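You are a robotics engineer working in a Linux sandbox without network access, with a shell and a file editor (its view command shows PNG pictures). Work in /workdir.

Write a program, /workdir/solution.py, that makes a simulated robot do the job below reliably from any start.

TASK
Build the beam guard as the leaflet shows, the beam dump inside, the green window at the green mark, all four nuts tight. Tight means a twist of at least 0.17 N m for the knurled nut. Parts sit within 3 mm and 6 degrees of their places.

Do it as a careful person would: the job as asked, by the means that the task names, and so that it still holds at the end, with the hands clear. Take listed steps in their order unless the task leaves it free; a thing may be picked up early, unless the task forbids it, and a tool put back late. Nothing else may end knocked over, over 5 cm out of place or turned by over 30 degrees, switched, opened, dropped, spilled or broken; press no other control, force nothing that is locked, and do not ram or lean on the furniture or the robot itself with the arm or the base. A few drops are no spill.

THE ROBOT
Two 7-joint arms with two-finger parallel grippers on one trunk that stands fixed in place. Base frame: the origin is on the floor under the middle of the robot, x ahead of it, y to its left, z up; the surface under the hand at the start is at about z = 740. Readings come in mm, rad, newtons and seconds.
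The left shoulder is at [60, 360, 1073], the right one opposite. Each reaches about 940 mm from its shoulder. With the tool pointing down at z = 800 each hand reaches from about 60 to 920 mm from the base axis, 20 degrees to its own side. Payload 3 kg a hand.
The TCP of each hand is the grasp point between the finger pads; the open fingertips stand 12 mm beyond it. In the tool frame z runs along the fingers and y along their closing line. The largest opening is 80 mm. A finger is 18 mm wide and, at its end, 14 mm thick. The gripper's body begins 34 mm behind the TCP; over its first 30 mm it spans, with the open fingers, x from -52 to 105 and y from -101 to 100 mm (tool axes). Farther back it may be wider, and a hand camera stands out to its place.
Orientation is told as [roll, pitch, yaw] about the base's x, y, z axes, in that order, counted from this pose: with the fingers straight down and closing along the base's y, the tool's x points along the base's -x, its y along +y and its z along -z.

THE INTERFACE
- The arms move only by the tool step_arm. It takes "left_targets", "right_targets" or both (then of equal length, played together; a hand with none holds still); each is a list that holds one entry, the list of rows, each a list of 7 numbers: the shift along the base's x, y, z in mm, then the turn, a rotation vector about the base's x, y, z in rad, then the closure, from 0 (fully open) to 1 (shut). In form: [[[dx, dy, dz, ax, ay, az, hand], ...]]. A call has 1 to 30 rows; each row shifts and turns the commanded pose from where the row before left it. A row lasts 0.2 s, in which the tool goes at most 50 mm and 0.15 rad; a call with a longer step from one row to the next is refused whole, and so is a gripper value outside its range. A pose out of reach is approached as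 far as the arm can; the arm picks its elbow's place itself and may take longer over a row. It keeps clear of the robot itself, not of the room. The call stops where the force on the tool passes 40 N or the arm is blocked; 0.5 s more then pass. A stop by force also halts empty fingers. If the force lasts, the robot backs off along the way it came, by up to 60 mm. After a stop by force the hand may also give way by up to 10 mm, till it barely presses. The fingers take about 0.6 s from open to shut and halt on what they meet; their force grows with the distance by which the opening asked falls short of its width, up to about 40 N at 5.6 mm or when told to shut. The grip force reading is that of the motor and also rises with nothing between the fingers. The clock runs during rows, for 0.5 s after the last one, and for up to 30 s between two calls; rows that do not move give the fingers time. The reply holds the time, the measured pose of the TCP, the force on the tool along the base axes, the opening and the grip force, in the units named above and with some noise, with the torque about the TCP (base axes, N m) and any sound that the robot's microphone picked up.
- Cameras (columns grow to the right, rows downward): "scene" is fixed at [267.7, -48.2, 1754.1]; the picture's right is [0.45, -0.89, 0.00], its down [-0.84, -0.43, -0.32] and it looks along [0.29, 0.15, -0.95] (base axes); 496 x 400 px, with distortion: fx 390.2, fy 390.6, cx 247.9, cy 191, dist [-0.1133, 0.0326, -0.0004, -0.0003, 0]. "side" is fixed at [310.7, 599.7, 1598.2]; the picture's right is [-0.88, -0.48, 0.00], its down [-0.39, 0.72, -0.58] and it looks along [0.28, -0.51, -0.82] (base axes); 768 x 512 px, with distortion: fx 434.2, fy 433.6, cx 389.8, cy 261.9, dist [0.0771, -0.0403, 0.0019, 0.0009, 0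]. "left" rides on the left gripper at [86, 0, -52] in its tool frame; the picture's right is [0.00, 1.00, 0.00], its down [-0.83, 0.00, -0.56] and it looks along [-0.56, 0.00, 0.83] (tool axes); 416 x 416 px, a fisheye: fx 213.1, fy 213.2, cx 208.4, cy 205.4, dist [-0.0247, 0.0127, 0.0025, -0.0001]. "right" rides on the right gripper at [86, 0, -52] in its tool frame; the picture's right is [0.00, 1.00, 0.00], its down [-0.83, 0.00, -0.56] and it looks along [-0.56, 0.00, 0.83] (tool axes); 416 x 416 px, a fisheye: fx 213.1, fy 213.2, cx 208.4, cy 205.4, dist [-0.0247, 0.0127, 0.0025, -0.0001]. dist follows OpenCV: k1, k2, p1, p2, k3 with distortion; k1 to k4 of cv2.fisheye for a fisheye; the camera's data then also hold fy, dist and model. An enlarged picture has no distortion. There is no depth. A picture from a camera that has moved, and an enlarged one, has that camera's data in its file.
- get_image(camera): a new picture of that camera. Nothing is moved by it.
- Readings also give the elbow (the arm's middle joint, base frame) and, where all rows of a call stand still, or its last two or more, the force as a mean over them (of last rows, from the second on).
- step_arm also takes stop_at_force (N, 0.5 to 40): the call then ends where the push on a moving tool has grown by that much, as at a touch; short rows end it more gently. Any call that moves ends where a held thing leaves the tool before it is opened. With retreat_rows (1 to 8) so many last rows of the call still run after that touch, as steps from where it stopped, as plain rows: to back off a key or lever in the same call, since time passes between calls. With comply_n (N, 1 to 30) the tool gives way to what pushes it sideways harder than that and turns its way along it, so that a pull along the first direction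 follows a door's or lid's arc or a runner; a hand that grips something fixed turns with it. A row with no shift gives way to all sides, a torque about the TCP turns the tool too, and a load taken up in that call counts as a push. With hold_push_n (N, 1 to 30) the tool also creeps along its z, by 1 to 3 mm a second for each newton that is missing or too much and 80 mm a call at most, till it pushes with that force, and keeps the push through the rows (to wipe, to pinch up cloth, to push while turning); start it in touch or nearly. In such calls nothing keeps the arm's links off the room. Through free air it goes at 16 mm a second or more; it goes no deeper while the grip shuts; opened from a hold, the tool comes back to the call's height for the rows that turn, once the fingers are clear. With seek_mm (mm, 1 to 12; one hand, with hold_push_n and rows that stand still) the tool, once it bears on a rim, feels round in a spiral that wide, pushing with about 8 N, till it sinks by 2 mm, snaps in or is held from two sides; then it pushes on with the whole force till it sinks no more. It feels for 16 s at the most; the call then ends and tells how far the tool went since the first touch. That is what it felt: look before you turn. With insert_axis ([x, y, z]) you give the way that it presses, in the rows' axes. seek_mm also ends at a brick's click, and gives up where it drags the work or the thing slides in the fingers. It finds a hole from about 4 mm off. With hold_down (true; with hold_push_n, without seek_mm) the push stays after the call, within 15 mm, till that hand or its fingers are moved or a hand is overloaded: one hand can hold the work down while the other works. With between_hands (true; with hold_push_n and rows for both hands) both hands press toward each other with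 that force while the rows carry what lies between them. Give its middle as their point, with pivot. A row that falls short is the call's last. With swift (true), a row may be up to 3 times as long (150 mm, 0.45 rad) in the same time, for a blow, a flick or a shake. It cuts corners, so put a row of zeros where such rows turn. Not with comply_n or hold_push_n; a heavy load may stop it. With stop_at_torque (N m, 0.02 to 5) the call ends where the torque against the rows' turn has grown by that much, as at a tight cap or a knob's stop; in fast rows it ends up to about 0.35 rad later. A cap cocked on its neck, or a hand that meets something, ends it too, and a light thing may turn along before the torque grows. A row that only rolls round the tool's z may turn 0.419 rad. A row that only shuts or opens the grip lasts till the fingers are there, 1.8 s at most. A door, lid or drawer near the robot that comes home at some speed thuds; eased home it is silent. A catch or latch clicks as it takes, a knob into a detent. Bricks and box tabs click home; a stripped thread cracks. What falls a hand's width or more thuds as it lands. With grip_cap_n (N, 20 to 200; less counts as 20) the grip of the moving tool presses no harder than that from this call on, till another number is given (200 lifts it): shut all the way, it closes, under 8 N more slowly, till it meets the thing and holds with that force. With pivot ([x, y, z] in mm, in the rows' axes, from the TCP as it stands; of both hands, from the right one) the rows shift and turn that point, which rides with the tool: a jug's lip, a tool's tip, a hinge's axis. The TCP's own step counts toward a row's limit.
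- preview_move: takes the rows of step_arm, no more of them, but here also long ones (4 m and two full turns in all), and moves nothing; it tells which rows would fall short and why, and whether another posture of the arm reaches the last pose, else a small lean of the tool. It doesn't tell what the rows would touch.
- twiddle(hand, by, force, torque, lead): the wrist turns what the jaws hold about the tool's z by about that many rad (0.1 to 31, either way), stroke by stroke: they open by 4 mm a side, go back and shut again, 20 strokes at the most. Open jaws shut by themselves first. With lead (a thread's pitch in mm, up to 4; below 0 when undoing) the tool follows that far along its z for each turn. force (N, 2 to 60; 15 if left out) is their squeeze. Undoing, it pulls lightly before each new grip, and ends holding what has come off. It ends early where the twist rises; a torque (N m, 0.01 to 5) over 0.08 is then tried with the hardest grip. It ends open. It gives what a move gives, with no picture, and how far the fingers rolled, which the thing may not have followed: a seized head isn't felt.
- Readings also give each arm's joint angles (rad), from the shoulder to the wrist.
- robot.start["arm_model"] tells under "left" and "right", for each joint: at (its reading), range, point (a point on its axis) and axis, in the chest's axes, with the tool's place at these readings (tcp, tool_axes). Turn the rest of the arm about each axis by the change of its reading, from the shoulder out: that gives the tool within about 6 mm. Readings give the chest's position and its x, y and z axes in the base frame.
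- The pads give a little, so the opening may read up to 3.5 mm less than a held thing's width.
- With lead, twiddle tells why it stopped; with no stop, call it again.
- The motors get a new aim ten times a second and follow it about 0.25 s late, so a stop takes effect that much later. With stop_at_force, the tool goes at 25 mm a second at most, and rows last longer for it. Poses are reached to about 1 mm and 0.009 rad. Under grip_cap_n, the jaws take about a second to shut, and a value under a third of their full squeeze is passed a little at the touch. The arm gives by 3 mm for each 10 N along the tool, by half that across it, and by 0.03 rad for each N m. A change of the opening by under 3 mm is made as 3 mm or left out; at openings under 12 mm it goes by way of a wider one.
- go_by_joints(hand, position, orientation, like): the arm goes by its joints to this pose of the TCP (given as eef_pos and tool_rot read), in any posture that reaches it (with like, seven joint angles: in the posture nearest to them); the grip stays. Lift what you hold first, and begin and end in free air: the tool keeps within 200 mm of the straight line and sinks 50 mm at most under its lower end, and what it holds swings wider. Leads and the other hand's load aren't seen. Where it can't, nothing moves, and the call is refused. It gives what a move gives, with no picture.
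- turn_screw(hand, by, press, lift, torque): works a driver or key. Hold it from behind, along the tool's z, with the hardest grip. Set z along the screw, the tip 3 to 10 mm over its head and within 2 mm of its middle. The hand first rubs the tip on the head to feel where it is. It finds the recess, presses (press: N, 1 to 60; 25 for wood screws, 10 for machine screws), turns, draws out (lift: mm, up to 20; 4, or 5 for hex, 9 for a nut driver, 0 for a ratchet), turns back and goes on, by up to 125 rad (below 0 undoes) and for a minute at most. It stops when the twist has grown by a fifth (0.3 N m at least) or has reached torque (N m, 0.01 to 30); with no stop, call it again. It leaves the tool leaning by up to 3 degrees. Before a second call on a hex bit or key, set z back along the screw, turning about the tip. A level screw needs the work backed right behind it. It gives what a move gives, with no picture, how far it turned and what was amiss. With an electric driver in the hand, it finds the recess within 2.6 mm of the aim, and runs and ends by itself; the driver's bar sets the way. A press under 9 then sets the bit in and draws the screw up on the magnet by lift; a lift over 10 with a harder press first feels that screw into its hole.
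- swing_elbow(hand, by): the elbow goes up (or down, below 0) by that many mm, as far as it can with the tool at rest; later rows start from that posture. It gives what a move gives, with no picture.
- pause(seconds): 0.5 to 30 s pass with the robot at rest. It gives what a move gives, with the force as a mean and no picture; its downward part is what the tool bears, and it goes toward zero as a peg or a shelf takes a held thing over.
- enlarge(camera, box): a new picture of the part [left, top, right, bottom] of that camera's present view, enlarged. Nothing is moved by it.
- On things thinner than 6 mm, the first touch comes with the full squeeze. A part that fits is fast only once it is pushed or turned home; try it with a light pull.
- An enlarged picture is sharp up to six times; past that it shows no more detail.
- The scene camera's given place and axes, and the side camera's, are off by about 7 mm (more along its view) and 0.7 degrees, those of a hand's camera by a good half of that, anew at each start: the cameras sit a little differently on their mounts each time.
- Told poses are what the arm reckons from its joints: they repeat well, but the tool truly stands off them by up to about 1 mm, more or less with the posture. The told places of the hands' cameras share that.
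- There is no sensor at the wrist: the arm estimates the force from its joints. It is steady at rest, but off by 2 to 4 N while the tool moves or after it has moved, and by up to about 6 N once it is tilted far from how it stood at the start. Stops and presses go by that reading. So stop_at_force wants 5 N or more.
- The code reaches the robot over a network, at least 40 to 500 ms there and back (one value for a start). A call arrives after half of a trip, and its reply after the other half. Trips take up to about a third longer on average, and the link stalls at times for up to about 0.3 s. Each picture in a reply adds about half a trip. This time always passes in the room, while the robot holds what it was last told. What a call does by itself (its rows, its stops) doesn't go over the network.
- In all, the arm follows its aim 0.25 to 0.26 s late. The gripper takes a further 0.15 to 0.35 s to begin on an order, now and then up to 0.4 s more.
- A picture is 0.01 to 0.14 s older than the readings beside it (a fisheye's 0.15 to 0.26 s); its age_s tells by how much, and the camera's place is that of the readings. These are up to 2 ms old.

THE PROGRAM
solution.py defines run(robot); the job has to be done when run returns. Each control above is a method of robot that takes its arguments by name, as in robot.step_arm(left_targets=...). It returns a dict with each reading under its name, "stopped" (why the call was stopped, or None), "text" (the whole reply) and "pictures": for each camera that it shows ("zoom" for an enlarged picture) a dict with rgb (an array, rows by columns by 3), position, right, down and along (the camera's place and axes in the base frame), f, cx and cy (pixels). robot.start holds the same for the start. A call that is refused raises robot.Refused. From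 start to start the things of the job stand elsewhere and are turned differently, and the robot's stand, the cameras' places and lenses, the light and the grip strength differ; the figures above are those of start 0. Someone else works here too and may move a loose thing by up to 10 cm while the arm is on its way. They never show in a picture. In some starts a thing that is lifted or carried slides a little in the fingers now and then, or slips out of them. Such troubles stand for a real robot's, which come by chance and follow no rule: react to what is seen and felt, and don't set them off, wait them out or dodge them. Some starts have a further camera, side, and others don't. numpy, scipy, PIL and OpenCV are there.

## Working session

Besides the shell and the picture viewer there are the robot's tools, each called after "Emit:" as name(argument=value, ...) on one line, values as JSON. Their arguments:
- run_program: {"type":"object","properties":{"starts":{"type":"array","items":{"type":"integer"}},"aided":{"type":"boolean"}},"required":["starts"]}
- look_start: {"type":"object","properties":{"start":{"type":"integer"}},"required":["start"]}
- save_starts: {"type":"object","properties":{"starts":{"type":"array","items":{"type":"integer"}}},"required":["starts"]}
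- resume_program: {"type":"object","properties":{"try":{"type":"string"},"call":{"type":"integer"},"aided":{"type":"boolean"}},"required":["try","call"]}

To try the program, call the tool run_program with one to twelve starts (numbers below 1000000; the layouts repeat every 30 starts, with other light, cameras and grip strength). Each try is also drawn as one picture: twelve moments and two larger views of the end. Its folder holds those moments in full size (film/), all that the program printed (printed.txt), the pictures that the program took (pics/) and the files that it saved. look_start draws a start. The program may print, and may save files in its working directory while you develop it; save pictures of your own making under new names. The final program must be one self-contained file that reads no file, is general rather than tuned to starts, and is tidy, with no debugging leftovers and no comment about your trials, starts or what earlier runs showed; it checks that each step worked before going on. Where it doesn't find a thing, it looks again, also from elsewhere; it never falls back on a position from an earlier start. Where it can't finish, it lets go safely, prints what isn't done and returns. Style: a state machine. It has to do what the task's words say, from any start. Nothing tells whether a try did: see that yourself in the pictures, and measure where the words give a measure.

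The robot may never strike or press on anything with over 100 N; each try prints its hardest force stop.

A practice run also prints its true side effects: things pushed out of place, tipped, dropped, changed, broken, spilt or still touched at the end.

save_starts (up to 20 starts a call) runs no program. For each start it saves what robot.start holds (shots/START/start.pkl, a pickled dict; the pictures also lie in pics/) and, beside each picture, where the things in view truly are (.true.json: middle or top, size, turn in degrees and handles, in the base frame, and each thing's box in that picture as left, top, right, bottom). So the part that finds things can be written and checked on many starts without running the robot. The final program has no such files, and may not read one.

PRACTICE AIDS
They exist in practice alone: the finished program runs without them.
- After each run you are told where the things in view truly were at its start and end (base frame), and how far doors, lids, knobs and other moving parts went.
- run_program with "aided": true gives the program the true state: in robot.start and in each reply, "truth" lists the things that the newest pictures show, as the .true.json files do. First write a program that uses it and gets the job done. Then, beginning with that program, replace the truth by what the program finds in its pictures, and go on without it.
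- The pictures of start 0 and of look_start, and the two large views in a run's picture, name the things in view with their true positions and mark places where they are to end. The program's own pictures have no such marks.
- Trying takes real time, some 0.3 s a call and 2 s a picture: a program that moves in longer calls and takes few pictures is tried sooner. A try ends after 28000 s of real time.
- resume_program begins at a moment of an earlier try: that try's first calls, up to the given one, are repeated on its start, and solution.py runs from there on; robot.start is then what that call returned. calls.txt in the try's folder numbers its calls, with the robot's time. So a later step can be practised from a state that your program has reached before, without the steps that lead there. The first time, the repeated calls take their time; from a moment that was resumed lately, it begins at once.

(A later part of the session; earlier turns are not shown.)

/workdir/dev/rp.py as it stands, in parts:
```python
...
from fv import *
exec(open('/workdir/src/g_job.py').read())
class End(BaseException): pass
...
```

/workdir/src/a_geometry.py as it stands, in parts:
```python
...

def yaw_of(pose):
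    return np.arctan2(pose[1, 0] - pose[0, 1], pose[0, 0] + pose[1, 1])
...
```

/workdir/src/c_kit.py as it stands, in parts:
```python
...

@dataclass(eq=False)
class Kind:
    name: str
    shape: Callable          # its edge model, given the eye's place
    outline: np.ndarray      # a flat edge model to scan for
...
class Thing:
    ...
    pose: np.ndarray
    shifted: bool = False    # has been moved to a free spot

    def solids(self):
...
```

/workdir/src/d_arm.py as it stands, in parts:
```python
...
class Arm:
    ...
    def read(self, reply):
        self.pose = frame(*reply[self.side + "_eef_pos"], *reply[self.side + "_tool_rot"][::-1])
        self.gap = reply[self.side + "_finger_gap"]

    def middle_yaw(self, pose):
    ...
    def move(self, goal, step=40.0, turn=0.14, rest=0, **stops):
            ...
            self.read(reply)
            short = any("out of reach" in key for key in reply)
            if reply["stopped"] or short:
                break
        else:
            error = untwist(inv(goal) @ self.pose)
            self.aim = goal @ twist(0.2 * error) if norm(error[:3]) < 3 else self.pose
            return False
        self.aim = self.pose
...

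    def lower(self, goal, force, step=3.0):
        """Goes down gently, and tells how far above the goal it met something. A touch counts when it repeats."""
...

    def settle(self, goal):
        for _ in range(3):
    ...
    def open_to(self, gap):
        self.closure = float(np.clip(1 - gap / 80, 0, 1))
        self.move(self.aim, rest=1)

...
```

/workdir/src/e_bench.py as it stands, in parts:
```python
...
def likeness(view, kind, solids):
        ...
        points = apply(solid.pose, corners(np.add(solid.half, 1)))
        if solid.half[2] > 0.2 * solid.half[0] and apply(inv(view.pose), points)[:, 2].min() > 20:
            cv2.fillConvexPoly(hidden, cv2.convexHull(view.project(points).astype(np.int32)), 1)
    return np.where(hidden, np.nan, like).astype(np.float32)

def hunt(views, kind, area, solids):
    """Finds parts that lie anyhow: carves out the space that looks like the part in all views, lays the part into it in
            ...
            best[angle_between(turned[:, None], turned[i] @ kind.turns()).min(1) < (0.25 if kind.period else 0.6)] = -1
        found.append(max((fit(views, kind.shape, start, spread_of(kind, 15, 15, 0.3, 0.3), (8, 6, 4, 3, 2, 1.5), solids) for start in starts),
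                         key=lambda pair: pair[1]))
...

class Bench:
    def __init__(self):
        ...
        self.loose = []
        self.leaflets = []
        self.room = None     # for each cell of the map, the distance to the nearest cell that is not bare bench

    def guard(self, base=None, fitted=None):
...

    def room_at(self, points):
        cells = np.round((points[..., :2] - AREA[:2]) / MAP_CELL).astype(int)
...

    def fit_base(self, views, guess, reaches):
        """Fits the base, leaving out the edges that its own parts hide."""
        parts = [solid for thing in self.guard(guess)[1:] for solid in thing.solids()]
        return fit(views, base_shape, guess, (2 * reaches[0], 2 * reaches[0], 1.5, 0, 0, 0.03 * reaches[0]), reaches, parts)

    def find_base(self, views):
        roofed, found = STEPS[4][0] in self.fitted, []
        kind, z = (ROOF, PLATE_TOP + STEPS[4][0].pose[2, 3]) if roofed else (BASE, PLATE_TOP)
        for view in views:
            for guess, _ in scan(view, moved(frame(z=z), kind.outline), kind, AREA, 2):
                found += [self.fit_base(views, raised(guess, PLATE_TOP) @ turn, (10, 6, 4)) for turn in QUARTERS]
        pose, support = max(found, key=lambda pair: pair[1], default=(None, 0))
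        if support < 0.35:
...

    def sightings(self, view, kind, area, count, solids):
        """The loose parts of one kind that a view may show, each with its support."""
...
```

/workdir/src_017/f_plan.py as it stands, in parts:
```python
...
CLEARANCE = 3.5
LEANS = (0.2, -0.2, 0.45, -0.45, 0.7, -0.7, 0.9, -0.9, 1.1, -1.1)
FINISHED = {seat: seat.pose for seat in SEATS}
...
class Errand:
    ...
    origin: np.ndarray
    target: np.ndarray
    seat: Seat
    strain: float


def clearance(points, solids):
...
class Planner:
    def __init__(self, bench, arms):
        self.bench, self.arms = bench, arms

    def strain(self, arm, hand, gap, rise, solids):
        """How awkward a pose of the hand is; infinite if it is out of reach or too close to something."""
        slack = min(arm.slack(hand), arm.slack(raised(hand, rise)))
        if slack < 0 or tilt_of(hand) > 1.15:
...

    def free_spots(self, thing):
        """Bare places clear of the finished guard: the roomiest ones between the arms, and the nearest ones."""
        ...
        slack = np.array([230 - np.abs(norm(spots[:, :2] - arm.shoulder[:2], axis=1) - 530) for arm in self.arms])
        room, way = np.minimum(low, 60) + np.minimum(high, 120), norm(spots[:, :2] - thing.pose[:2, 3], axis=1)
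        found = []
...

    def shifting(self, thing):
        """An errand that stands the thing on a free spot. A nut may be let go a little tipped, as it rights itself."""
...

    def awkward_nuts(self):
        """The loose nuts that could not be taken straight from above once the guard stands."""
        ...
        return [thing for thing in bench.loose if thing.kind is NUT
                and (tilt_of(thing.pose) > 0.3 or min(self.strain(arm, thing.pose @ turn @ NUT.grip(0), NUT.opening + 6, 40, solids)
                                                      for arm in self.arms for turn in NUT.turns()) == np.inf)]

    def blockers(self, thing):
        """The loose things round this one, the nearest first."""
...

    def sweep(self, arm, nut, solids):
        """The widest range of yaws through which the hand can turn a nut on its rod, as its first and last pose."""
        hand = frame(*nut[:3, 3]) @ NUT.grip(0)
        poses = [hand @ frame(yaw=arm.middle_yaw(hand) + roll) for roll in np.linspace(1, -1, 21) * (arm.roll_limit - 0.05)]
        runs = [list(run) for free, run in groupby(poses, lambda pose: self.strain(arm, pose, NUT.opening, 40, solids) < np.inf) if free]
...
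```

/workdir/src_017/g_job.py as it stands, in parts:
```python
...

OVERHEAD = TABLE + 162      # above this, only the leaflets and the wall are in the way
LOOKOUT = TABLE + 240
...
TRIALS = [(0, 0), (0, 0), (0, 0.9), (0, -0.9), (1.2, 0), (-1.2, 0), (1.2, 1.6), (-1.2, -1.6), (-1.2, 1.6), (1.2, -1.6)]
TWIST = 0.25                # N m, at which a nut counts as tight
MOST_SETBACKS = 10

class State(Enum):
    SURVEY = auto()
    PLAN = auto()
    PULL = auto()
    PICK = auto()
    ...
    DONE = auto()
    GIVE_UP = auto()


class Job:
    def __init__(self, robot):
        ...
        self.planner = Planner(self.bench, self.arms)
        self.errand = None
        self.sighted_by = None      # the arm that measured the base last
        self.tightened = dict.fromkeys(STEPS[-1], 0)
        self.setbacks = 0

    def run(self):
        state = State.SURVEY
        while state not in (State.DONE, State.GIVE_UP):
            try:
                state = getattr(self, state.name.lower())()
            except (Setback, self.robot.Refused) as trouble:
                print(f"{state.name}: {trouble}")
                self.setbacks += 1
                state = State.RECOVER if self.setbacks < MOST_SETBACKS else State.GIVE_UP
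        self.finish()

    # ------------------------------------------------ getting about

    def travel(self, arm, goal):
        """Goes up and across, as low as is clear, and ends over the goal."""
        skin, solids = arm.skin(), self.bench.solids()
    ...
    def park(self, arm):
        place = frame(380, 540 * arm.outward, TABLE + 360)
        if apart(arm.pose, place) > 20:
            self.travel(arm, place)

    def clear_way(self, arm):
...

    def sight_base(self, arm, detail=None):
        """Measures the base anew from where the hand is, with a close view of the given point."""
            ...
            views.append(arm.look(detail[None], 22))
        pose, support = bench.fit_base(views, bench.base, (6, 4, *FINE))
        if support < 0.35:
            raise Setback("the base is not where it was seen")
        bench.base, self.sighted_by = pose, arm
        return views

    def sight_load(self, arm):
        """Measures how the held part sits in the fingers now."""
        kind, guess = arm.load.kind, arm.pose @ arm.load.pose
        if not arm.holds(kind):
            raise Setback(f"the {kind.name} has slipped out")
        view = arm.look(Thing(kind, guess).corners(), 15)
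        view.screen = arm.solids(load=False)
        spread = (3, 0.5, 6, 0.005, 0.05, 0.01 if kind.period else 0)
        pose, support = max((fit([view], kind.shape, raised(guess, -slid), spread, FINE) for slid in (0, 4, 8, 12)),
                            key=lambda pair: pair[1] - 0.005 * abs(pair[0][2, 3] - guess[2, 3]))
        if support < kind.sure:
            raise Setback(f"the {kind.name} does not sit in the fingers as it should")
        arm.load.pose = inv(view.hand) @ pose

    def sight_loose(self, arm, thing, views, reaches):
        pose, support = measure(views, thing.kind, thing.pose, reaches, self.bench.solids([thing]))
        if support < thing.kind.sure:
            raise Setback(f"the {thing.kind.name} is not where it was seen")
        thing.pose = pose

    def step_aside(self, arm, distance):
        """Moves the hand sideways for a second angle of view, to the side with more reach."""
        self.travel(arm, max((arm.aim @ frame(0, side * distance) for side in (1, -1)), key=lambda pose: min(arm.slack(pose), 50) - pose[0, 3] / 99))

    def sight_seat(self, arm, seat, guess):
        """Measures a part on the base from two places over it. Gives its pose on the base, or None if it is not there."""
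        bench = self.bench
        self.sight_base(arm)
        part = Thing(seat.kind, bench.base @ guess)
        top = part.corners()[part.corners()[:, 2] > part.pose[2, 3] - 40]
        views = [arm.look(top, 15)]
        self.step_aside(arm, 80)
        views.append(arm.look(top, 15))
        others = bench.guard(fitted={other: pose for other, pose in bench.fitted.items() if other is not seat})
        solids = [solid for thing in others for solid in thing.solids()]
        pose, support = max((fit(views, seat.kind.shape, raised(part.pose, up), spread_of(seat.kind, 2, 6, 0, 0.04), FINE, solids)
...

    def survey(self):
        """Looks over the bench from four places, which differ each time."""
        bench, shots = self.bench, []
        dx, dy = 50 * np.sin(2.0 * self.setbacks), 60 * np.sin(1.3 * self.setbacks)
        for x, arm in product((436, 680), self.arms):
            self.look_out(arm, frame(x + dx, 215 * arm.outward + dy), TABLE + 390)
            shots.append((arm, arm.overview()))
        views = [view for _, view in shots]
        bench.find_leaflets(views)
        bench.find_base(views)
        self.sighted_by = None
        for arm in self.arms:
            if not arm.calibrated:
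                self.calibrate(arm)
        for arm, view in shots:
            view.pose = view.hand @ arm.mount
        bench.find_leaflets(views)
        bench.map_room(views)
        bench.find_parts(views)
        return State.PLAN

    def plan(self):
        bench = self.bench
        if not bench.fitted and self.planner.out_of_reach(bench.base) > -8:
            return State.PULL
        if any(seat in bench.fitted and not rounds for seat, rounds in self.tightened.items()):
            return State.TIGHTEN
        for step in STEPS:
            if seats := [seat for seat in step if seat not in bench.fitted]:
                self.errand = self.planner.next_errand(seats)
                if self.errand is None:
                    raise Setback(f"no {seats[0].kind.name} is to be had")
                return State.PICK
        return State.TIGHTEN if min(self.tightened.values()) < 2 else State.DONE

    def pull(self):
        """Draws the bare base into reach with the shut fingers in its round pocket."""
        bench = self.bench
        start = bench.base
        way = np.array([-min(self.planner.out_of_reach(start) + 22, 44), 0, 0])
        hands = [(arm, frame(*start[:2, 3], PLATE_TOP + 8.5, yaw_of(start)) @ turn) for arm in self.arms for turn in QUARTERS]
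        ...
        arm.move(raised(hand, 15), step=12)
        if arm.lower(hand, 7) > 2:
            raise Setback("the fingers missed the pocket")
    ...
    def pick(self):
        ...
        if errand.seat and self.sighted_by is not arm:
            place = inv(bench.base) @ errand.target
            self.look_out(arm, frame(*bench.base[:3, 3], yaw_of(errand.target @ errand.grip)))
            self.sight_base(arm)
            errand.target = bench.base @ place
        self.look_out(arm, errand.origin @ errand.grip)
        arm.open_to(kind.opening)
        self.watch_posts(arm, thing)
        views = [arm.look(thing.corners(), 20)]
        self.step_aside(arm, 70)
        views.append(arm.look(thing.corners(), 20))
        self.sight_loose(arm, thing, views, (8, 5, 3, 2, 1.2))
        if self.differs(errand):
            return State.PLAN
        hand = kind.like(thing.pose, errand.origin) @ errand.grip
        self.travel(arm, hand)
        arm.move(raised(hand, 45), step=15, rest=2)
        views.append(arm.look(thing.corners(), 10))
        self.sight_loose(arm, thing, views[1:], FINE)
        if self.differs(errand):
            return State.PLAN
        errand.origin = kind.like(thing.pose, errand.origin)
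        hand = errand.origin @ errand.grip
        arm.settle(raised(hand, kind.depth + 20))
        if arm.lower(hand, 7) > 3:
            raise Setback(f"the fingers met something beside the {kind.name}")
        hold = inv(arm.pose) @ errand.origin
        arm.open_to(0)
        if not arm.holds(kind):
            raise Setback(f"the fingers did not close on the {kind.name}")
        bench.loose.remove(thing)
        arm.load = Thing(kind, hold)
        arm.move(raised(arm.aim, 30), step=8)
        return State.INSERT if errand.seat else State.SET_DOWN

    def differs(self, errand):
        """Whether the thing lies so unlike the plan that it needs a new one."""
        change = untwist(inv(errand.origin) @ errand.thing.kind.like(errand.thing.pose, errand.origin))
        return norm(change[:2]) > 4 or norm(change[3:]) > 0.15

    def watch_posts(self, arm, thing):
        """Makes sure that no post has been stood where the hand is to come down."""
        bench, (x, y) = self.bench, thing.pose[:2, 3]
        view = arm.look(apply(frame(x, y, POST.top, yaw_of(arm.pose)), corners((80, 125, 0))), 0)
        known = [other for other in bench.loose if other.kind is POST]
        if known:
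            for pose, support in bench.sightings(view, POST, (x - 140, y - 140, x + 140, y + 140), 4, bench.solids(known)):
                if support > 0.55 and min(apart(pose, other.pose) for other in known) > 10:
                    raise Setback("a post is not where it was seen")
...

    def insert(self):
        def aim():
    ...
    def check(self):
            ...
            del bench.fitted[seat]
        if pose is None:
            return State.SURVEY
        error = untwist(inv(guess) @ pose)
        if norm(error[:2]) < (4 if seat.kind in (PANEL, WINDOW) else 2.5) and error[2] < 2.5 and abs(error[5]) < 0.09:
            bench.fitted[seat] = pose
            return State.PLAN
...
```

View /workdir/start0/pics/000_side.png

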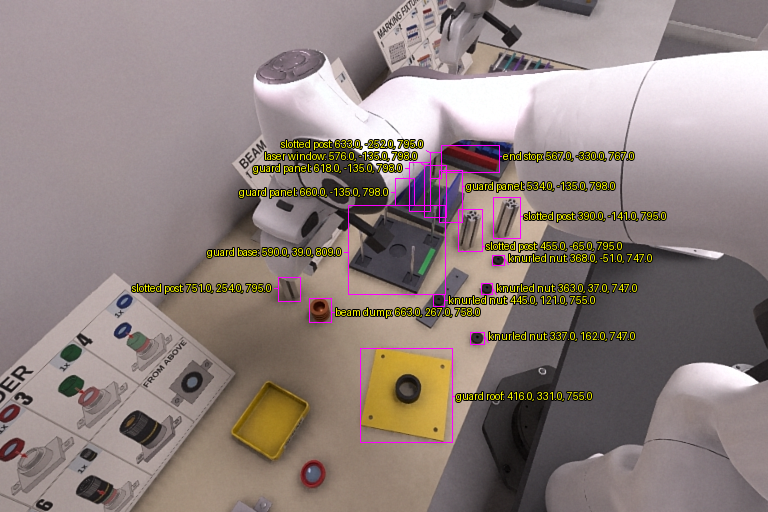

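```bash
cd /workdir/dev; cat > /tmp/e1.py <<'EOF'
from ed import ed
ed('a_geometry.py',
'''def yaw_of(pose):''','''def backed(hand, distance):
    """The hand drawn back as steeply as is possible with a part between its fingers."""
    return frame(*distance * unit((0, 0, 1) - hand[2, 1] * hand[:3, 1])) @ hand


def yaw_of(pose):''')

ed('c_kit.py',
'''    shifted: bool = False    # has been moved to a free spot
''','''    shifted: bool = False    # has been stood on a free spot

    @property
    def middle(self):
        return apply(self.pose, self.kind.middle)

    @property
    def tipped(self):
        return tilt_of(self.pose) > 0.3
''')

ed('d_arm.py',
'''        self.gap = reply[self.side + "_finger_gap"]
''','''        self.gap, self.squeeze = reply[self.side + "_finger_gap"], reply[self.side + "_grasp_force"]
''',
('''            short = any("out of reach"''','''        else:
            error = untwist'''),
'''            short = any("out of reach" in key for key in reply)
            if self.load and not self.holds(self.load.kind):
                self.aim = self.pose
                raise Setback(f"the {self.load.kind.name} has slipped out")
            if reply["stopped"] or short:
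                break
''',
('''    def lower(self''','''    def settle'''),
'''    def feel(self, goal, force, step=3.0):
        """Goes gently to the goal, and tells how far short of it it met something. A touch counts when it repeats."""
        back, touch = unit((self.aim - goal)[:3, 3]), np.inf
        while self.move(goal, step, stop_at_force=force):
            short = back @ (self.pose - goal)[:3, 3]
            if short > touch - 1.5 or short < 1.5:
                return short
            touch = short
            self.move(frame(*back * (short + 3)) @ goal)
        return 0.0

''',
'''        self.closure = float(np.clip(1 - gap / 80, 0, 1))
''','''        self.closure, self.load = float(np.clip(1 - gap / 80, 0, 1)), None
''')

ed('e_bench.py',
'''        if solid.half[2] > 0.2 * solid.half[0] and apply(inv(view.pose), points)[:, 2].min() > 20:
''','''        backdrop = solid.half[2] < 0.2 * solid.half[0] and not (kind is NUT and solid.half[0] > 80)
        if not backdrop and apply(inv(view.pose), points)[:, 2].min() > 20:
''',
'''def hunt(views, kind, area, solids):''','''def plausible(views, thing, solids):
    """Whether a thing lies on top of the bench, outside the known things and in sight."""
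    skin = thing.skin()
    core, middle = thing.middle + 0.7 * (skin - thing.middle), thing.middle[None]
    sights = sum(view.shows(middle)[0] and not any(solid.hides(middle, view.eye)[0] for solid in solids) for view in views)
    return skin[:, 2].min() > TABLE - 5 and sum(np.mean(solid.distance(core) <= 0) for solid in solids) < 0.15 and sights > 0


def hunt(views, kind, area, solids):''',
('''        found.append(max((fit(views, kind.shape, start''','''class Bench:'''),
'''        fits = [fit(views, kind.shape, start, spread_of(kind, 15, 15, 0.3, 0.3), (8, 6, 4, 3, 2, 1.5), solids) for start in starts]
        pose, support = max(fits, key=lambda pair: pair[1] * plausible(views, Thing(kind, pair[0]), solids))
        if support > 0.25:
            found.append(measure(views, kind, kind.like(pose, np.eye(4)), (3, 2, 1.5), solids))
    return distinct([(pose, support) for pose, support in found if plausible(views, Thing(kind, pose), solids)], 20)


''',
'''        self.leaflets = []
        self.room''','''        self.leaflets = []
        self.vain = []       # things that were not there on a closer look
        self.room''',
'''    def room_at(self, points):''','''    def lacking(self, kind):
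        return sum(seat.kind is kind and seat not in self.fitted for seat in SEATS) - sum(thing.kind is kind for thing in self.loose)

    def doubts(self, kind, pose):
        return sum(thing.kind is kind and apart(thing.pose, pose) < 20 for thing in self.vain)

    def room_at(self, points):''',
'''        return fit(views, base_shape, guess, (2 * reaches[0], 2 * reaches[0], 1.5, 0, 0, 0.03 * reaches[0]), reaches, parts)''',
'''        spread = spread_of(BASE, 2 * reaches[0], 1.5, 0, 0.03 * reaches[0])
        return fit(views, base_shape, at_height(guess, PLATE_TOP), spread, reaches, parts)''',
'''raised(guess, PLATE_TOP) @ turn, (10, 6, 4))''','''guess @ turn, (10, 6, 4))''',
'''        parts = [solid for thing in self.guard(guess)[1:] for solid in thing.solids()]
''','''        guess = at_height(guess, PLATE_TOP)
        parts = [solid for thing in self.guard(guess)[1:] for solid in thing.solids()]
''',
'''at_height(guess, PLATE_TOP), spread, reaches, parts)''','''guess, spread, reaches, parts)''',
('''    def sightings(self''',None),
'''    def sightings(self, view, kind, count, solids):
        """The parts of one kind that a view may show standing on the bench, each with its support."""
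        found, tone = [], bench_colour(view)
        for guess, _ in scan(view, moved(frame(z=kind.top), kind.outline), kind, AREA, count):
            guess = raised(guess, kind.top)
            middle = guess[None, :3, 3]
            hidden = any(solid.hides(middle, view.eye)[0] for solid in solids)
            if not hidden and np.abs(apply(inv(self.base), middle)[0, :2]).max() > 88 and not self.doubts(kind, guess):
                found.append(fit([view], kind.shape, guess, spread_of(kind, 10, 3, 0, 0.1), (6, 4, 2.5, 1.5), solids))
        return [(pose, support) for pose, support in found if support > kind.sure and has_colour(view, kind, pose, tone)]

    def find_parts(self, views):
        self.loose = []
        for kind in PARTS:
            wanted, solids = self.lacking(kind), self.solids()
            seen = [pair for view in views for pair in self.sightings(view, kind, 2 * wanted + 8, solids)] if wanted else []
            votes = [(pose, sum(support ** 2 for other, support in seen if apart(pose, other) < 18)) for pose, _ in distinct(seen, 20)]
            for guess, _ in distinct(votes, 20)[:wanted]:
                pose, support = measure(views, kind, guess, (6, 4, 2.5, 1.5), solids)
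                self.loose.append(Thing(kind, pose if support > kind.sure else guess))

    def strays(self, views, kind, area, least):
        """Parts that lie anyhow in the area and are not known yet, the likeliest first."""
        found = [(pose, support * 0.7 ** self.doubts(kind, pose)) for pose, support in hunt(views, kind, area, self.solids())]
        return [Thing(kind, pose) for pose, support in distinct(found, 20) if support > least]


''')
ed('c_kit.py','''

@dataclass(eq=False)
class Seat:''','''PARTS = (POST, PANEL, WINDOW, ROOF, DUMP, NUT)


@dataclass(eq=False)
class Seat:''')

ed('f_plan.py',
'''LEANS = (0.2, -0.2, 0.45, -0.45, 0.7, -0.7, 0.9, -0.9, 1.1, -1.1)''',
'''LEANS = [side * lean for lean in (0.2, 0.45, 0.7, 0.9, 1.1, 1.3, 1.5, 2.05, 2.25, 2.45, 2.7) for side in (1, -1)]''',
'''        self.bench, self.arms = bench, arms
''','''        self.bench, self.arms = bench, arms
        self.failed = []     # poses of a hand that led to a setback
''',
('''        slack = min(arm.slack(hand), arm.slack(raised(hand, rise)))''','''    def free_spots'''),
'''        slack = min(arm.slack(hand), arm.slack(backed(hand, rise))) if tilt_of(hand) < 1.15 else -1
        if slack < 0:
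            return np.inf
        skin = apply(hand, hand_skin(gap))
        height = skin[:, 2] - TABLE
        if height.min() < 0.5:
            return np.inf
        free = min(clearance(skin, solids), height[:len(HAND_SKIN)].min() - 6)
        if free >= CLEARANCE and abs(hand[2, 1]) > 0.1:
            free = min(free, *(clearance(apply(backed(hand, way), hand_skin(gap)), solids) for way in (20, 45)))
        if free < CLEARANCE:
            return np.inf
        clutter = sum(np.mean(self.bench.room_at(skin[height < limit]) == 0) for limit in (20, 75) if height.min() < limit)
        failures = sum(apart(hand, other) < 30 and angle_between(hand, other) < 0.4 for other in self.failed)
        return 40 / (min(slack, 150) + 10) + 20 / free + 4 * tilt_of(hand) + 3 * clutter + 3 * failures

    def errand(self, thing, targets, leans, seat=None):
        """The easiest way to bring the thing to one of the targets, if there is one."""
        kind, options, solids = thing.kind, [], self.bench.solids([thing])
        skin, origins = hand_skin(kind.opening), thing.pose @ kind.turns()
        for arm, grip in product(self.arms, map(kind.grip, leans)):
            if clearance(apply(grip, skin), kind.solids) < 1:
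                continue
            hands = [raised(hand, np.clip(TABLE + 1.5 - apply(hand, skin)[:, 2].min(), 0, 7)) for hand in origins @ grip]
            taking = [self.strain(arm, hand, kind.opening, 45, solids) + 8 * abs(hand[2, 1]) for hand in hands]
            i = np.argmin(taking)
            if taking[i] < np.inf:
                grip, rise = inv(origins[i]) @ hands[i], seat.entry + 10 if seat else 40
                placing = [self.strain(arm, pose @ grip, kind.opening, rise, solids) + 3 * tilt_of(pose) for pose in targets]
                if min(placing) < np.inf:
                    options.append(Errand(thing, arm, grip, origins[i], targets[np.argmin(placing)], seat, taking[i] + min(placing)))
        return easiest(options)

    def fitting(self, things, seats, leans=(0,)):
        return easiest(self.errand(thing, self.bench.base @ seat.pose @ thing.kind.turns(), leans, seat)
                       for thing, seat in product(things, seats))

''',
'''        room, way = np.minimum(low, 60) + np.minimum(high, 120), norm(spots[:, :2] - thing.pose[:2, 3], axis=1)''',
'''        room, way = np.minimum(low, 60) + np.minimum(high, 120), norm((spots - thing.middle)[:, :2], axis=1)''',
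('''    def shifting(self''','''    def awkward_nuts'''),
'''    def shifting(self, things):
        """An errand that takes one of the things to a free spot. A round part may be let go a little tipped, as it rights
        itself; one that is upside down is first laid on its side."""
        for thing in things:
            kind = thing.kind
            if kind in (PANEL, WINDOW) or (thing.shifted and not thing.tipped):
                continue
            tips = (0,) if kind.period or not thing.tipped else (0, 0.4, -0.4) if tilt_of(thing.pose) < 2.3 else (QUARTER, -QUARTER)
            rests = [frame(yaw=yaw, pitch=tip) @ frame(*-kind.middle) for yaw in np.arange(12) * np.pi / 6 for tip in tips]
            rests = [raised(pose, 3 - Thing(kind, pose).skin()[:, 2].min()) for pose in rests]
            for spots in filter(None, self.free_spots(thing)):
                targets = [spot @ rest for spot in spots for rest in rests]
                if errand := self.errand(thing, targets, (0,)) or self.errand(thing, targets, LEANS):
                    return errand
        return None

''',
'''(tilt_of(thing.pose) > 0.3 or min(''','''(thing.tipped or min(''',
('''    def blockers(self''','''    def sweep'''),
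'''    def blockers(self, things):
        """The taller loose things round these, the nearest first."""
        near = [(norm(other.middle - thing.middle), other) for thing in things for other in self.bench.loose
                if other.corners()[:, 2].max() > thing.corners()[:, 2].max() + 20]
        return [other for distance, other in sorted(near, key=lambda pair: pair[0]) if distance < 135]

    def next_errand(self, seats):
        """Clears awkward nuts and fallen parts while that is easy, fills one of the seats, or else makes room for that."""
        things = [thing for thing in self.bench.loose if thing.kind is seats[0].kind]
        fallen = [thing for thing in things if thing.tipped]
        return (self.shifting(self.awkward_nuts()) or self.fitting(fallen, seats) or self.shifting(fallen)
                or self.fitting(things, seats) or self.fitting(things, seats, LEANS[:2]) or self.shifting(things)
                or self.shifting(self.blockers(things)) or self.fitting(things, seats, LEANS))

''',
'''        hand = frame(*nut[:3, 3]) @ NUT.grip(0)
''','''        hand = raised(frame(*nut[:3, 3]), 2)
''')
s=open('/workdir/src/f_plan.py').read().rstrip()+'\n\n\n'; open('/workdir/src/f_plan.py','w').write(s)

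ed('g_job.py',
'OVERHEAD = TABLE + 162 ','OVERHEAD = TABLE + 157 ',
('''TWIST = 0.25''','''class State'''),
'''PATIENCE = 20               # so many plans and setbacks in a row may pass without progress


''',
'''    PLAN = auto()
''','''    SEARCH = auto()
    PLAN = auto()
''',
('''        self.errand = None
        self.sighted_by''','''    # ------------------------------------------------ getting about'''),
'''        self.errand = None
        self.leads = []             # missing parts, each at a place where it may be
        self.sighted_by = None      # the arm that measured the base last
        self.tightened = dict.fromkeys(STEPS[-1], 0)
        self.surveys = 0

    def run(self):
        state, best, stalled = State.SURVEY, 0, 0
        while state is not State.DONE and stalled < PATIENCE:
            try:
                state = getattr(self, state.name.lower())()
            except (Setback, self.robot.Refused) as trouble:
                print(f"{state.name}: {trouble}")
                state = State.RECOVER
            progress = len(self.bench.fitted) + sum(self.tightened.values())
            stalled = 0 if progress > best else stalled + (state in (State.PLAN, State.RECOVER))
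            best = max(best, progress)
        self.finish()

''',
'''    GIVE_UP = auto()
''','',
'''        place = frame(380, 540 * arm.outward, TABLE + 360)
        if apart(arm.pose, place) > 20:
            self.travel(arm, place)
''','''        place = frame(400, 590 * arm.outward, TABLE + 360)
        if apart(arm.pose, place) > 20:
            self.travel(arm, place)
            arm.raise_elbow()
''',
('''    def sight_load(self''','''    def step_aside'''),
'''    def sight_load(self, arm):
        """Measures how far the held part has slid in the fingers and, where that is plain to see, how it has swung."""
        kind, guess = arm.load.kind, arm.pose @ arm.load.pose
        view = arm.look(Thing(kind, guess).corners(), 15)
        view.screen = arm.solids(load=False)
        found, turn = [], 0.01 if kind.period else 0
        for slid in (0, 4, 8, 12, 16):
            pose, support = fit([view], kind.shape, raised(guess, -slid), (0.4, 0.5, 6, 0.005, 0.004, turn), FINE)
            found.append((pose, support - 0.003 * slid))
        for slid, swing in product((0, 8), (-0.3, -0.12, 0, 0.12, 0.3)):
            start = raised(arm.pose @ frame(pitch=swing) @ arm.load.pose, -slid)
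            pose, support = fit([view], kind.shape, start, (4, 0.5, 6, 0.005, 0.1, turn), (5, *FINE))
            found.append((pose, support - 0.12))
        pose, support = max(found, key=lambda pair: pair[1])
        if support < kind.sure - 0.05:
            raise Setback(f"the {kind.name} does not sit in the fingers as it should")
        arm.load.pose = inv(view.hand) @ pose

    def sight_loose(self, errand, views, reaches):
        """Measures the errand's part. Tells whether it lies as planned; if it is gone, it is to be searched for."""
        bench, thing, kind = self.bench, errand.thing, errand.thing.kind
        solids = bench.solids([thing])
        pose, support = measure(views, kind, thing.pose, reaches, solids)
        _, latest = fit(views[-1:], kind.shape, pose, spread_of(kind, 0.5, 0.5, 0, 0), reaches[-1:], solids)
        if support < kind.sure or latest < 0.8 * kind.sure:
            print(f"The {kind.name} is not where it was seen.")
            bench.loose.remove(thing)
            bench.vain.append(thing)
            self.leads.append(thing)
            return False
        thing.pose, planned = pose, errand.origin
        errand.origin = kind.like(pose, planned)
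        return norm((errand.origin - planned)[:3, 3]) < 5 and angle_between(errand.origin, planned) < 0.15

''',
('''    def survey(self''','''    def pull(self'''),
'''    def survey(self):
        """Looks over the bench from four places, which differ each time."""
        bench, shots, known = self.bench, [], self.bench.loose
        dx, dy = 50 * np.sin(2.0 * self.surveys), 60 * np.sin(1.3 * self.surveys)
        self.surveys += 1
        for x, arm in product((436, 680), self.arms):
            self.look_out(arm, frame(x + dx, 215 * arm.outward + dy), TABLE + 390)
            shots.append((arm, arm.overview()))
        views = [view for _, view in shots]
        bench.find_leaflets(views)
        bench.find_base(views)
        self.sighted_by = None
        for arm in self.arms:
            if not arm.calibrated:
                self.calibrate(arm)
        for arm, view in shots:
            view.pose = view.hand @ arm.mount
        bench.find_leaflets(views)
        bench.map_room(views)
        bench.find_parts(views)
        self.leads = [thing for thing in known if all(apart(thing.pose, other.pose) > 20 for other in bench.loose)]
        for kind in filter(bench.lacking, PARTS):
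            self.leads += bench.strays(views, kind, AREA, 0.15)[:bench.lacking(kind) + 1]
        return State.PLAN

    def search(self):
        """Looks from four sides round a place where a missing part may be."""
        bench, lead, views = self.bench, self.leads.pop(0), []
        x, y, _ = lead.middle
        place = frame(x, y, TABLE + 300)
        arm = min(self.arms, key=lambda arm: abs(norm(place[:2, 3] - arm.shoulder[:2]) - 480))
        self.clear_way(arm)
        arm.open_to(80)
        for roll in (2.2, 0.75, -0.75, -2.2):
            self.look_out(arm, place @ frame(yaw=arm.middle_yaw(place) + roll * arm.outward) @ frame(-90), place[2, 3])
            views.append(arm.overview())
        found = bench.strays(views, lead.kind, (x - 220, y - 220, x + 220, y + 220), lead.kind.sure)
        bench.loose += found[:1]
        if not found:
            bench.vain.append(lead)
        return State.PLAN

    def plan(self):
        bench, self.errand = self.bench, None
        self.leads = [lead for lead in self.leads if bench.lacking(lead.kind)]
        if self.leads:
            return State.SEARCH
        if not bench.fitted and self.planner.out_of_reach(bench.base) > -8:
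            return State.PULL
        if any(seat in bench.fitted and not rounds for seat, rounds in self.tightened.items()):
            return State.TIGHTEN
        for step in STEPS:
            if seats := [seat for seat in step if seat not in bench.fitted]:
                self.errand = self.planner.next_errand(seats)
                if self.errand is None:
                    raise Setback(f"no {seats[0].kind.name} is to be had")
                return State.PICK
        return State.TIGHTEN if min(self.tightened.values()) < 2 else State.DONE

''',
'''arm.lower(hand, 7) > 2:''','''arm.feel(hand, 7) > 2:''',
('''        self.watch_posts(arm, thing)''','''    def insert(self'''),
'''        views = [arm.look(thing.corners(), 20)]
        self.step_aside(arm, 70)
        views.append(arm.look(thing.corners(), 20))
        if not self.sight_loose(errand, views, (8, 5, 3, 2, 1.2)):
            return State.PLAN
        near = backed(errand.origin @ errand.grip, 45)
        self.travel(arm, near)
        if arm.feel(near, 14, step=12) > 3:
            raise Setback("the hand met something on its way down")
        arm.settle(near)
        if not self.sight_loose(errand, [views[1], arm.look(thing.corners(), 10)], FINE):
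            return State.PLAN
        hand = errand.origin @ errand.grip
        arm.settle(backed(hand, min(kind.depth + 20 + 15 * thing.tipped, 45)))
        if arm.feel(hand, 7) > 3:
            raise Setback(f"the fingers met something beside the {kind.name}")
        hold = inv(arm.pose) @ errand.origin
        arm.open_to(0)
        if not arm.holds(kind):
            raise Setback(f"the fingers did not close on the {kind.name}")
        bench.loose.remove(thing)
        arm.load = Thing(kind, hold)
        arm.move(raised(arm.aim, 30), step=8)
        return State.INSERT if errand.seat else State.SET_DOWN

    def put(self, arm, aim, entry):
        """Lowers the held part to the pose that aim() gives, feeling round for the way in, and lets go."""
        kind = arm.load.kind
        for offset in TRIALS:
            target = aim()
            self.sight_load(arm)
            hand = target @ frame(*offset) @ inv(arm.load.pose)
            arm.move(raised(hand, entry + 10), step=12)
            arm.settle(raised(hand, entry + 5))
            above = arm.feel(raised(hand, -3), 7) - 3
            if above < min(entry - 3, 9):
                arm.open_to(kind.opening)
                arm.move(raised(arm.aim, 30), step=10)
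                return target
            print(f"The {kind.name} stops {above:.0f} mm over its place.")
            arm.move(raised(arm.aim, max(entry + 10 - above, 10)), step=10)
        raise Setback(f"the {kind.name} does not go in")

    def put_loose(self, arm, target):
        def aim():
            self.travel(arm, target @ inv(arm.load.pose))
            return target

        thing = Thing(arm.load.kind, target, shifted=True)
        self.put(arm, aim, 25)
        if tilt_of(target) < 0.5:
            thing.pose = frame(*thing.middle[:2], thing.kind.top, yaw_of(target))
        self.bench.loose.append(thing)

    def set_down(self):
        self.put_loose(self.errand.arm, raised(self.errand.target, -3))
        return State.PLAN

''',
'''        if pose is None:
            return State.SURVEY
        error''','''        if pose is None:
            self.leads.insert(0, Thing(seat.kind, errand.target))
            return State.PLAN
        error''',
('''            bench.fitted[seat] = pose
            return State.PLAN
        bench.loose.append''','''    def tighten'''),
'''            bench.fitted[seat] = pose
        else:
            bench.loose.append(Thing(seat.kind, bench.base @ pose))
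        return State.PLAN

''',
'''        first = frame(*nut[:3, 3], yaw_of(sweep[0])) @ NUT.grip(0)''','''        first = raised(frame(*nut[:3, 3], yaw_of(sweep[0])), 2)''',
'''arm.lower(first, 7)''','''arm.feel(first, 7)''',
'''            start = arm.roll(arm.pose)
''','''            start, limit = arm.roll(arm.pose), float(np.clip(0.01 * arm.squeeze, 0.2, 0.25))
''',
'stop_at_torque=TWIST','stop_at_torque=limit',
('''        if held < 2 or bench.fitted[seat][2, 3]''','''    def sight_nut'''),
'''        tight = held == 2 and bench.fitted[seat][2, 3] < seat.pose[2, 3] + 2
        self.tightened[seat] = self.tightened[seat] + 1 if tight else 0
        return State.PLAN

''',
('''    def recover(self''','''    def finish'''),
'''    def recover(self):
        """Puts back what is still held, notes where a part fell, and takes the hands up."""
        errand, fallen = self.errand, None
        for arm in self.arms:
            if arm.load and arm.holds(arm.load.kind):
                self.put_loose(arm, errand.origin)
            if arm.load:
                fallen = Thing(arm.load.kind, arm.pose @ arm.load.pose)
                self.leads += [fallen, errand.thing]
            if arm.closure == 1:
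                arm.open_to(max(arm.gap + 14, 18))
            self.park(arm)
            arm.open_to(80)
        if fallen:
            return State.CHECK if errand.seat and apart(fallen.pose, errand.target) < 25 else State.PLAN
        if errand:
            self.planner.failed += [errand.origin @ errand.grip, errand.target @ errand.grip]
        self.errand = None
        return State.SURVEY

''')
EOF
PYTHONPATH=. python3 /tmp/e1.py; cat sv.py | head -40; grep -n "lower\|setbacks" ../src/*.py
```

```text
from ld import *
from tr import truth
import time
for f in ('a_geometry','b_vision','c_kit','d_arm','e_bench','f_plan'): exec(open(f'/workdir/src/{f}.py').read())
def told_pose(p):
    pose=frame(*p['position']); pose[:3,:3]=Rotation.from_matrix(np.column_stack([p[k] for k in('right','down','along')])).as_matrix(); return pose
def mk(p,mount=MOUNT): return View(np.log(p['rgb'].astype(np.float32)+12),p['f'],(p['cx'],p['cy']),told_pose(p)@inv(MOUNT),mount)
def survey(n):
    P=pics(f'/workdir/runs/007_start{n}','survey'); return [stitch([mk(p) for t,p in P[i:i+4]],MOUNT) for i in range(0,16,4)]
def rgb(v): return np.clip(np.exp(v.log)-12,0,255).astype(np.uint8)
def draw(v,shape,pose,col=(255,0,0),im=None,solids=(),r=12):
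    im=rgb(v) if im is None else im
    P=apply(pose,shape(apply(inv(pose),v.eye))[:,:3])
    for s in solids: P=P[~s.hides(P,v.eye)]
    for u in v.project(P):
        if np.abs(u).max()<3000: cv2.circle(im,(int((u[0]-.5)*16),int((u[1]-.5)*16)),r,col,-1,cv2.LINE_AA,4)
    return im
def S(p): return np.r_[p[:3,3],np.degrees(Rotation.from_matrix(p[:3,:3]).as_euler('xyz'))]
NAMES={BASE:'guard base',DUMP:'beam dump',POST:'slotted post',PANEL:'guard panel',WINDOW:'laser window',ROOF:'guard roof',NUT:'knurled nut'}
../src/g_job.py:7:PATIENCE = 20               # so many plans and setbacks in a row may pass without progress
../src/g_job.py:40:                state = getattr(self, state.name.lower())()
../src/z_dev.py:18:                if l.lower().startswith(('sound','heard','micro')) or 'thud' in l or 'crack' in l: note('SOUND',l[:100])
../src/z_dev.py:39:    if hasattr(Job,_n.name.lower()): _state(_n.name.lower())
../src/z_dev.py:42:_wrap(Arm,'lower',lambda s,r,*a,**k:note(f'   lower {r:.1f}',np.array(REC.log[-1][3][s.side+'_ft_force'])))
```

```bash
cd /workdir/dev; cat > /tmp/e2.py <<'EOF'
from ed import ed
ed('f_plan.py',
'''    target: np.ndarray
    seat: Seat
    strain: float
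''','''    target: np.ndarray
    strain: float
    seat: Seat = None
    place: np.ndarray = None     # the target as a pose on the base
''',
'''                    options.append(Errand(thing, arm, grip, origins[i], targets[np.argmin(placing)], seat, taking[i] + min(placing)))
''','''                    target = targets[np.argmin(placing)]
                    options.append(Errand(thing, arm, grip, origins[i], target, taking[i] + min(placing), seat,
                                          inv(self.bench.base) @ target))
''')
ed('g_job.py',
'''        self.leads = []             #''','''        self.unchecked = None       # the errand whose part may be in its seat now
        self.leads = []             #''',
'''        if self.leads:
            return State.SEARCH
''','''        if self.unchecked:
            return State.CHECK
        if self.leads:
            return State.SEARCH
''',
'''        if not found:
            bench.vain.append(lead)
''','''        if not found:
            bench.vain.append(lead)
            self.leads = [other for other in self.leads if other.kind is not lead.kind or apart(other.pose, lead.pose) > 60]
''',
'''            place = inv(bench.base) @ errand.target
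            self.look_out(arm, frame(*bench.base[:3, 3], yaw_of(errand.target @ errand.grip)))
            self.sight_base(arm)
            errand.target = bench.base @ place
''','''            self.look_out(arm, frame(*bench.base[:3, 3], yaw_of(errand.target @ errand.grip)))
            self.sight_base(arm)
''',
('''    def put(self''','''    def tighten'''),
'''    def put(self, arm, aim, entry, trials):
        """Lowers the held part to the pose that aim() gives, feeling round for the way in. Tells whether it got there."""
        for offset in trials:
            target = aim()
            self.sight_load(arm)
            hand = target @ frame(*offset) @ inv(arm.load.pose)
            arm.move(raised(hand, entry + 10), step=12)
            arm.settle(raised(hand, entry + 5))
            above = arm.feel(raised(hand, -3), 7) - 3
            if above < min(entry - 3, 9):
                return True
            print(f"The {arm.load.kind.name} stops {above:.0f} mm over its place.")
            if offset is not trials[-1]:
                arm.move(raised(arm.aim, max(entry + 10 - above, 10)), step=10)
        return False

    def let_go(self, arm):
        arm.open_to(arm.load.kind.opening)
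        arm.move(backed(arm.aim, 30), step=10)

    def put_loose(self, arm, target):
        def aim():
            self.travel(arm, target @ inv(arm.load.pose))
            return target

        thing = Thing(arm.load.kind, target, shifted=True)
        self.put(arm, aim, 25, TRIALS[1:4])
        self.let_go(arm)
        if tilt_of(target) < 0.5:
            thing.pose = frame(*thing.middle[:2], thing.kind.top, yaw_of(target))
        self.bench.loose.append(thing)

    def set_down(self):
        self.put_loose(self.errand.arm, raised(self.errand.target, -3))
        return State.PLAN

    def insert(self):
        def aim():
            self.travel(arm, bench.base @ place @ inv(arm.load.pose))
            self.sight_base(arm, apply(bench.base, [*place[:2, 3], ROD_TOP - 5]) if seat.kind in (POST, NUT) else None)
            return bench.base @ place

        bench, arm, seat, place = self.bench, self.errand.arm, self.errand.seat, self.errand.place
        if not self.put(arm, aim, seat.entry, TRIALS):
            raise Setback(f"the {seat.kind.name} does not go in")
        self.unchecked = self.errand
        self.let_go(arm)
        return State.CHECK

    def check(self):
        """Looks whether the part is in its seat. If it sits badly it counts as loose, to be taken again."""
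        errand, bench = self.unchecked, self.bench
        arm, seat = errand.arm, errand.seat
        guess = raised(errand.place, 6 if seat.kind is NUT else 0)
        self.clear_way(arm)
        self.look_out(arm, bench.base @ guess @ errand.grip)
        pose = self.sight_seat(arm, seat, guess)
        self.unchecked = None
        if pose is None:
            self.leads.insert(0, Thing(seat.kind, bench.base @ guess))
            return State.PLAN
        error = untwist(inv(guess) @ pose)
        if norm(error[:2]) < (4 if seat.kind in (PANEL, WINDOW) else 2.5) and error[2] < 2.5 and abs(error[5]) < 0.09:
            bench.fitted[seat] = pose
        else:
            bench.loose.append(Thing(seat.kind, bench.base @ pose))
        return State.PLAN

''',
'''        self.sight_base(arm)
        part = Thing(seat.kind, bench.base @ guess)
''','''        self.sight_base(arm, fitted={**bench.fitted, seat: guess})
        part = Thing(seat.kind, bench.base @ guess)
''',
'''    def sight_base(self, arm, detail=None):''','''    def sight_base(self, arm, detail=None, fitted=None):''',
'''bench.fit_base(views, bench.base, (6, 4, *FINE))''','''bench.fit_base(views, bench.base, (6, 4, *FINE), fitted)''',
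'''        bench.base, self.sighted_by = pose, arm
        return views
''','''        bench.base, self.sighted_by = pose, arm
''',
'''        if fallen:
            return State.CHECK if errand.seat and apart(fallen.pose, errand.target) < 25 else State.PLAN
''','''        if fallen:
            self.unchecked = errand if errand.seat and apart(fallen.pose, errand.target) < 25 else None
            return State.PLAN
''')
ed('e_bench.py','def fit_base(self, views, guess, reaches):','def fit_base(self, views, guess, reaches, fitted=None):','self.guard(guess)[1:]','self.guard(guess, fitted)[1:]',
'''        roofed, found = STEPS[4][0] in self.fitted, []
        kind, z = (ROOF, PLATE_TOP + STEPS[4][0].pose[2, 3]) if roofed else (BASE, PLATE_TOP)
        for view in views:
            for guess, _ in scan(view, moved(frame(z=z), kind.outline), kind, AREA, 2):
                found += [self.fit_base(views, guess @ turn, (10, 6, 4)) for turn in QUARTERS]
''','''        guesses = [guess @ turn for view in views for turn in QUARTERS
                   for guess, _ in scan(view, moved(frame(z=PLATE_TOP), BASE.outline), BASE, AREA, 2)]
        found = [self.fit_base(views, guess, (10, 6, 4)) for guess in (guesses if self.base is None else [self.base, *guesses])]
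''')
ed('e_bench.py','''        guesses = [guess @ turn for view in views for turn in QUARTERS
                   for guess, _ in scan(view, moved(frame(z=PLATE_TOP), BASE.outline), BASE, AREA, 2)]
        found = [self.fit_base(views, guess, (10, 6, 4)) for guess in (guesses if self.base is None else [self.base, *guesses])]
        pose, support = max(found, key=lambda pair: pair[1], default=(None, 0))
''','''        """Looks for the base where it was, and failing that all over the bench."""
        pose, support = (None, 0) if self.base is None else self.fit_base(views, self.base, (20, 10, 6, 4))
        if support < 0.5:
            guesses = [guess for view in views for guess, _ in scan(view, moved(frame(z=PLATE_TOP), BASE.outline), BASE, AREA, 2)]
            found = [self.fit_base(views, guess @ turn, (10, 6, 4)) for guess in guesses for turn in QUARTERS]
            pose, support = max([(pose, support), *found], key=lambda pair: pair[1])
''')
ed('z_dev.py',
"_wrap(Arm,'lower',lambda s,r,*a,**k:note(f'   lower","_wrap(Arm,'feel',lambda s,r,*a,**k:note(f'   feel",
'''    def g(self,arm,*a):
        _best.clear(); old=arm.load.pose if arm.load else None
        try: return f(self,arm,*a)
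''','''    def g(self,arm,*a,**kw):
        _best.clear()
        try: return f(self,arm,*a,**kw)
''',
'''((S(arm.load.pose),) if name''','''((S(arm.load.pose) if arm.load else 0,) if name''',
'''_fit=fit; _best={}''','''_wrap(Bench,'strays',lambda s,r,v,k,*a:note('   strays',k.name,*[f'{t.middle.round()}{S(t.pose)[3:].round()}' for t in r[:3]]))
_hunt=hunt
def hunt(*a):
    t=time.process_time(); r=_hunt(*a); note('   hunt',*[f'{s:.2f}' for p,s in r],f'{time.process_time()-t:.0f}s'); return r
_fit=fit; _best={}''',
'''            d=getattr(s.robot,name)(**k); s.n+=1''','''            d=inject(s,k) if name=='step_arm' else getattr(s.robot,name)(**k); s.n+=1''',
'''REC=None; LINES''','''import os
_m=[x for x in os.getcwd().split('start')[-1:] if x.isdigit()]; START=int(_m[0]) if _m else 0
MODES={1:{'post':.6,'beam dump':.8},2:{'nut':.6,'roof':.7},3:{'blue panel':.5,'green window':.6},4:{'post':.35,'beam dump':.5,'nut':.35,'roof':.4}}
ODDS=MODES.get(START//100000,{}); RNG=np.random.default_rng(START); JOB=None; CARRY=[None,None]
def inject(s,k):
    side='left' if 'left_targets' in k else 'right'; arm=JOB.arms[side=='right']
    if not arm.load or not ODDS or ('left_targets' in k and 'right_targets' in k): return s.robot.step_arm(**k)
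    if CARRY[0] is not arm.load:
        CARRY[:]=arm.load,(int(RNG.integers(6,24)) if RNG.random()<ODDS.get(arm.load.kind.name,0)*(.3 if JOB.errand.thing.tipped or JOB.errand.thing.shifted else 1) else 10**6)
    rows=k[side+'_targets'][0]
    if len(rows)<CARRY[1] or 'stop_at_force' in k:
        CARRY[1]-=len(rows)*('stop_at_force' not in k); return s.robot.step_arm(**k)
    c=1-(arm.load.kind.width+5)/80; n=max(CARRY[1],1); CARRY[1]=10**6
    s.robot.step_arm(**{side+'_targets':[rows[:n]+[r[:6]+[c] for r in rows[n:n+1]]+[[0]*6+[c]]*5]})
    d=s.robot.step_arm(**{side+'_targets':[[[0]*6+[1]]]}); note('INJECT',arm.load.kind.name,d[side+'_eef_pos']); return d
REC=None; LINES''',
'''    global REC
    REC=Rec(robot)
    try: Job(REC).run()''','''    global REC,JOB
    REC=Rec(robot); note('cwd',os.getcwd(),ODDS)
    try: JOB=Job(REC); JOB.run()''',
'''leaflets=[t.pose for t in self.bench.leaflets]),''','''leaflets=[t.pose for t in self.bench.leaflets],room=self.bench.room.astype(np.uint8) if name=='plan' and self.bench.room is not None else None),leads=[(t.kind.name,t.pose) for t in self.leads],''')
EOF
PYTHONPATH=. python3 /tmp/e2.py; sh ../mk.sh z_dev.py; grep -n "cwd\|getcwd" ../src/y_ex.py; cat ../src/y_ex.py | head -8; timeout 500 python3 t13.py 0 2 7 9 11 12 15 17 23 26
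```

```text
_plan=Job.plan
def _ex_plan(self):
    if not hasattr(self,'todo'):
        try: return _plan(self)
        except Setback as e:
            print('EXERCISE',e); self.todo=[t.pose for t in self.bench.loose]
    while self.todo:Traceback (most recent call last):
  File "/workdir/dev/t13.py", line 5, in <module>
    V=survey(n); T=truth(n); B=Bench(); r=R(n); arms=[Arm(r,'left'),Arm(r,'right')]
  File "/workdir/dev/sv.py", line 9, in survey
    P=pics(f'/workdir/runs/007_start{n}','survey'); return [stitch([mk(p) for t,p in P[i:i+4]],MOUNT) for i in range(0,16,4)]
  File "/workdir/dev/ld.py", line 9, in pics
    for tag,name,k,e in load(run):
                        ~~~~^^^^^
  File "/workdir/dev/ld.py", line 6, in load
    def load(run): return pickle.load(open(rundir(run)+'/log.pkl','rb'))
                                      ~~~~^^^^^^^^^^^^^^^^^^^^^^^^^^^^^
FileNotFoundError: [Errno 2] No such file or directory: '/workdir/runs/007_start0/log.pkl'
```

```bash
cd /workdir/dev; cat > /tmp/e3.py <<'EOF'
from ed import ed
ed('z_dev.py',
('''import os
_m=''','''MODES='''),'MODE=0\n',
"ODDS=MODES.get(START//100000,{}); RNG=np.random.default_rng(START);","ODDS=MODES.get(MODE,{}); RNG=None;",
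"global REC,JOB","global REC,JOB,RNG",
"note('cwd',os.getcwd(),ODDS)","note('odds',ODDS); RNG=np.random.default_rng(int(robot.start['pictures']['scene']['rgb'].sum()))")
EOF
PYTHONPATH=. python3 /tmp/e3.py; cat > ../mk.sh <<'EOF'
cd /workdir/src; cat a_*.py b_*.py c_*.py d_*.py e_*.py f_*.py g_*.py $1 | sed "s/^MODE=0/MODE=${2:-0}/" > ../solution.py; python3 -c "import sys; sys.path.insert(0,'/workdir'); import solution"
EOF
sh ../mk.sh z_dev.py 4;  timeout 550 python3 t13.py 2 7 9 11 12 15 17 23 26 5
```

```text
(no output)
```

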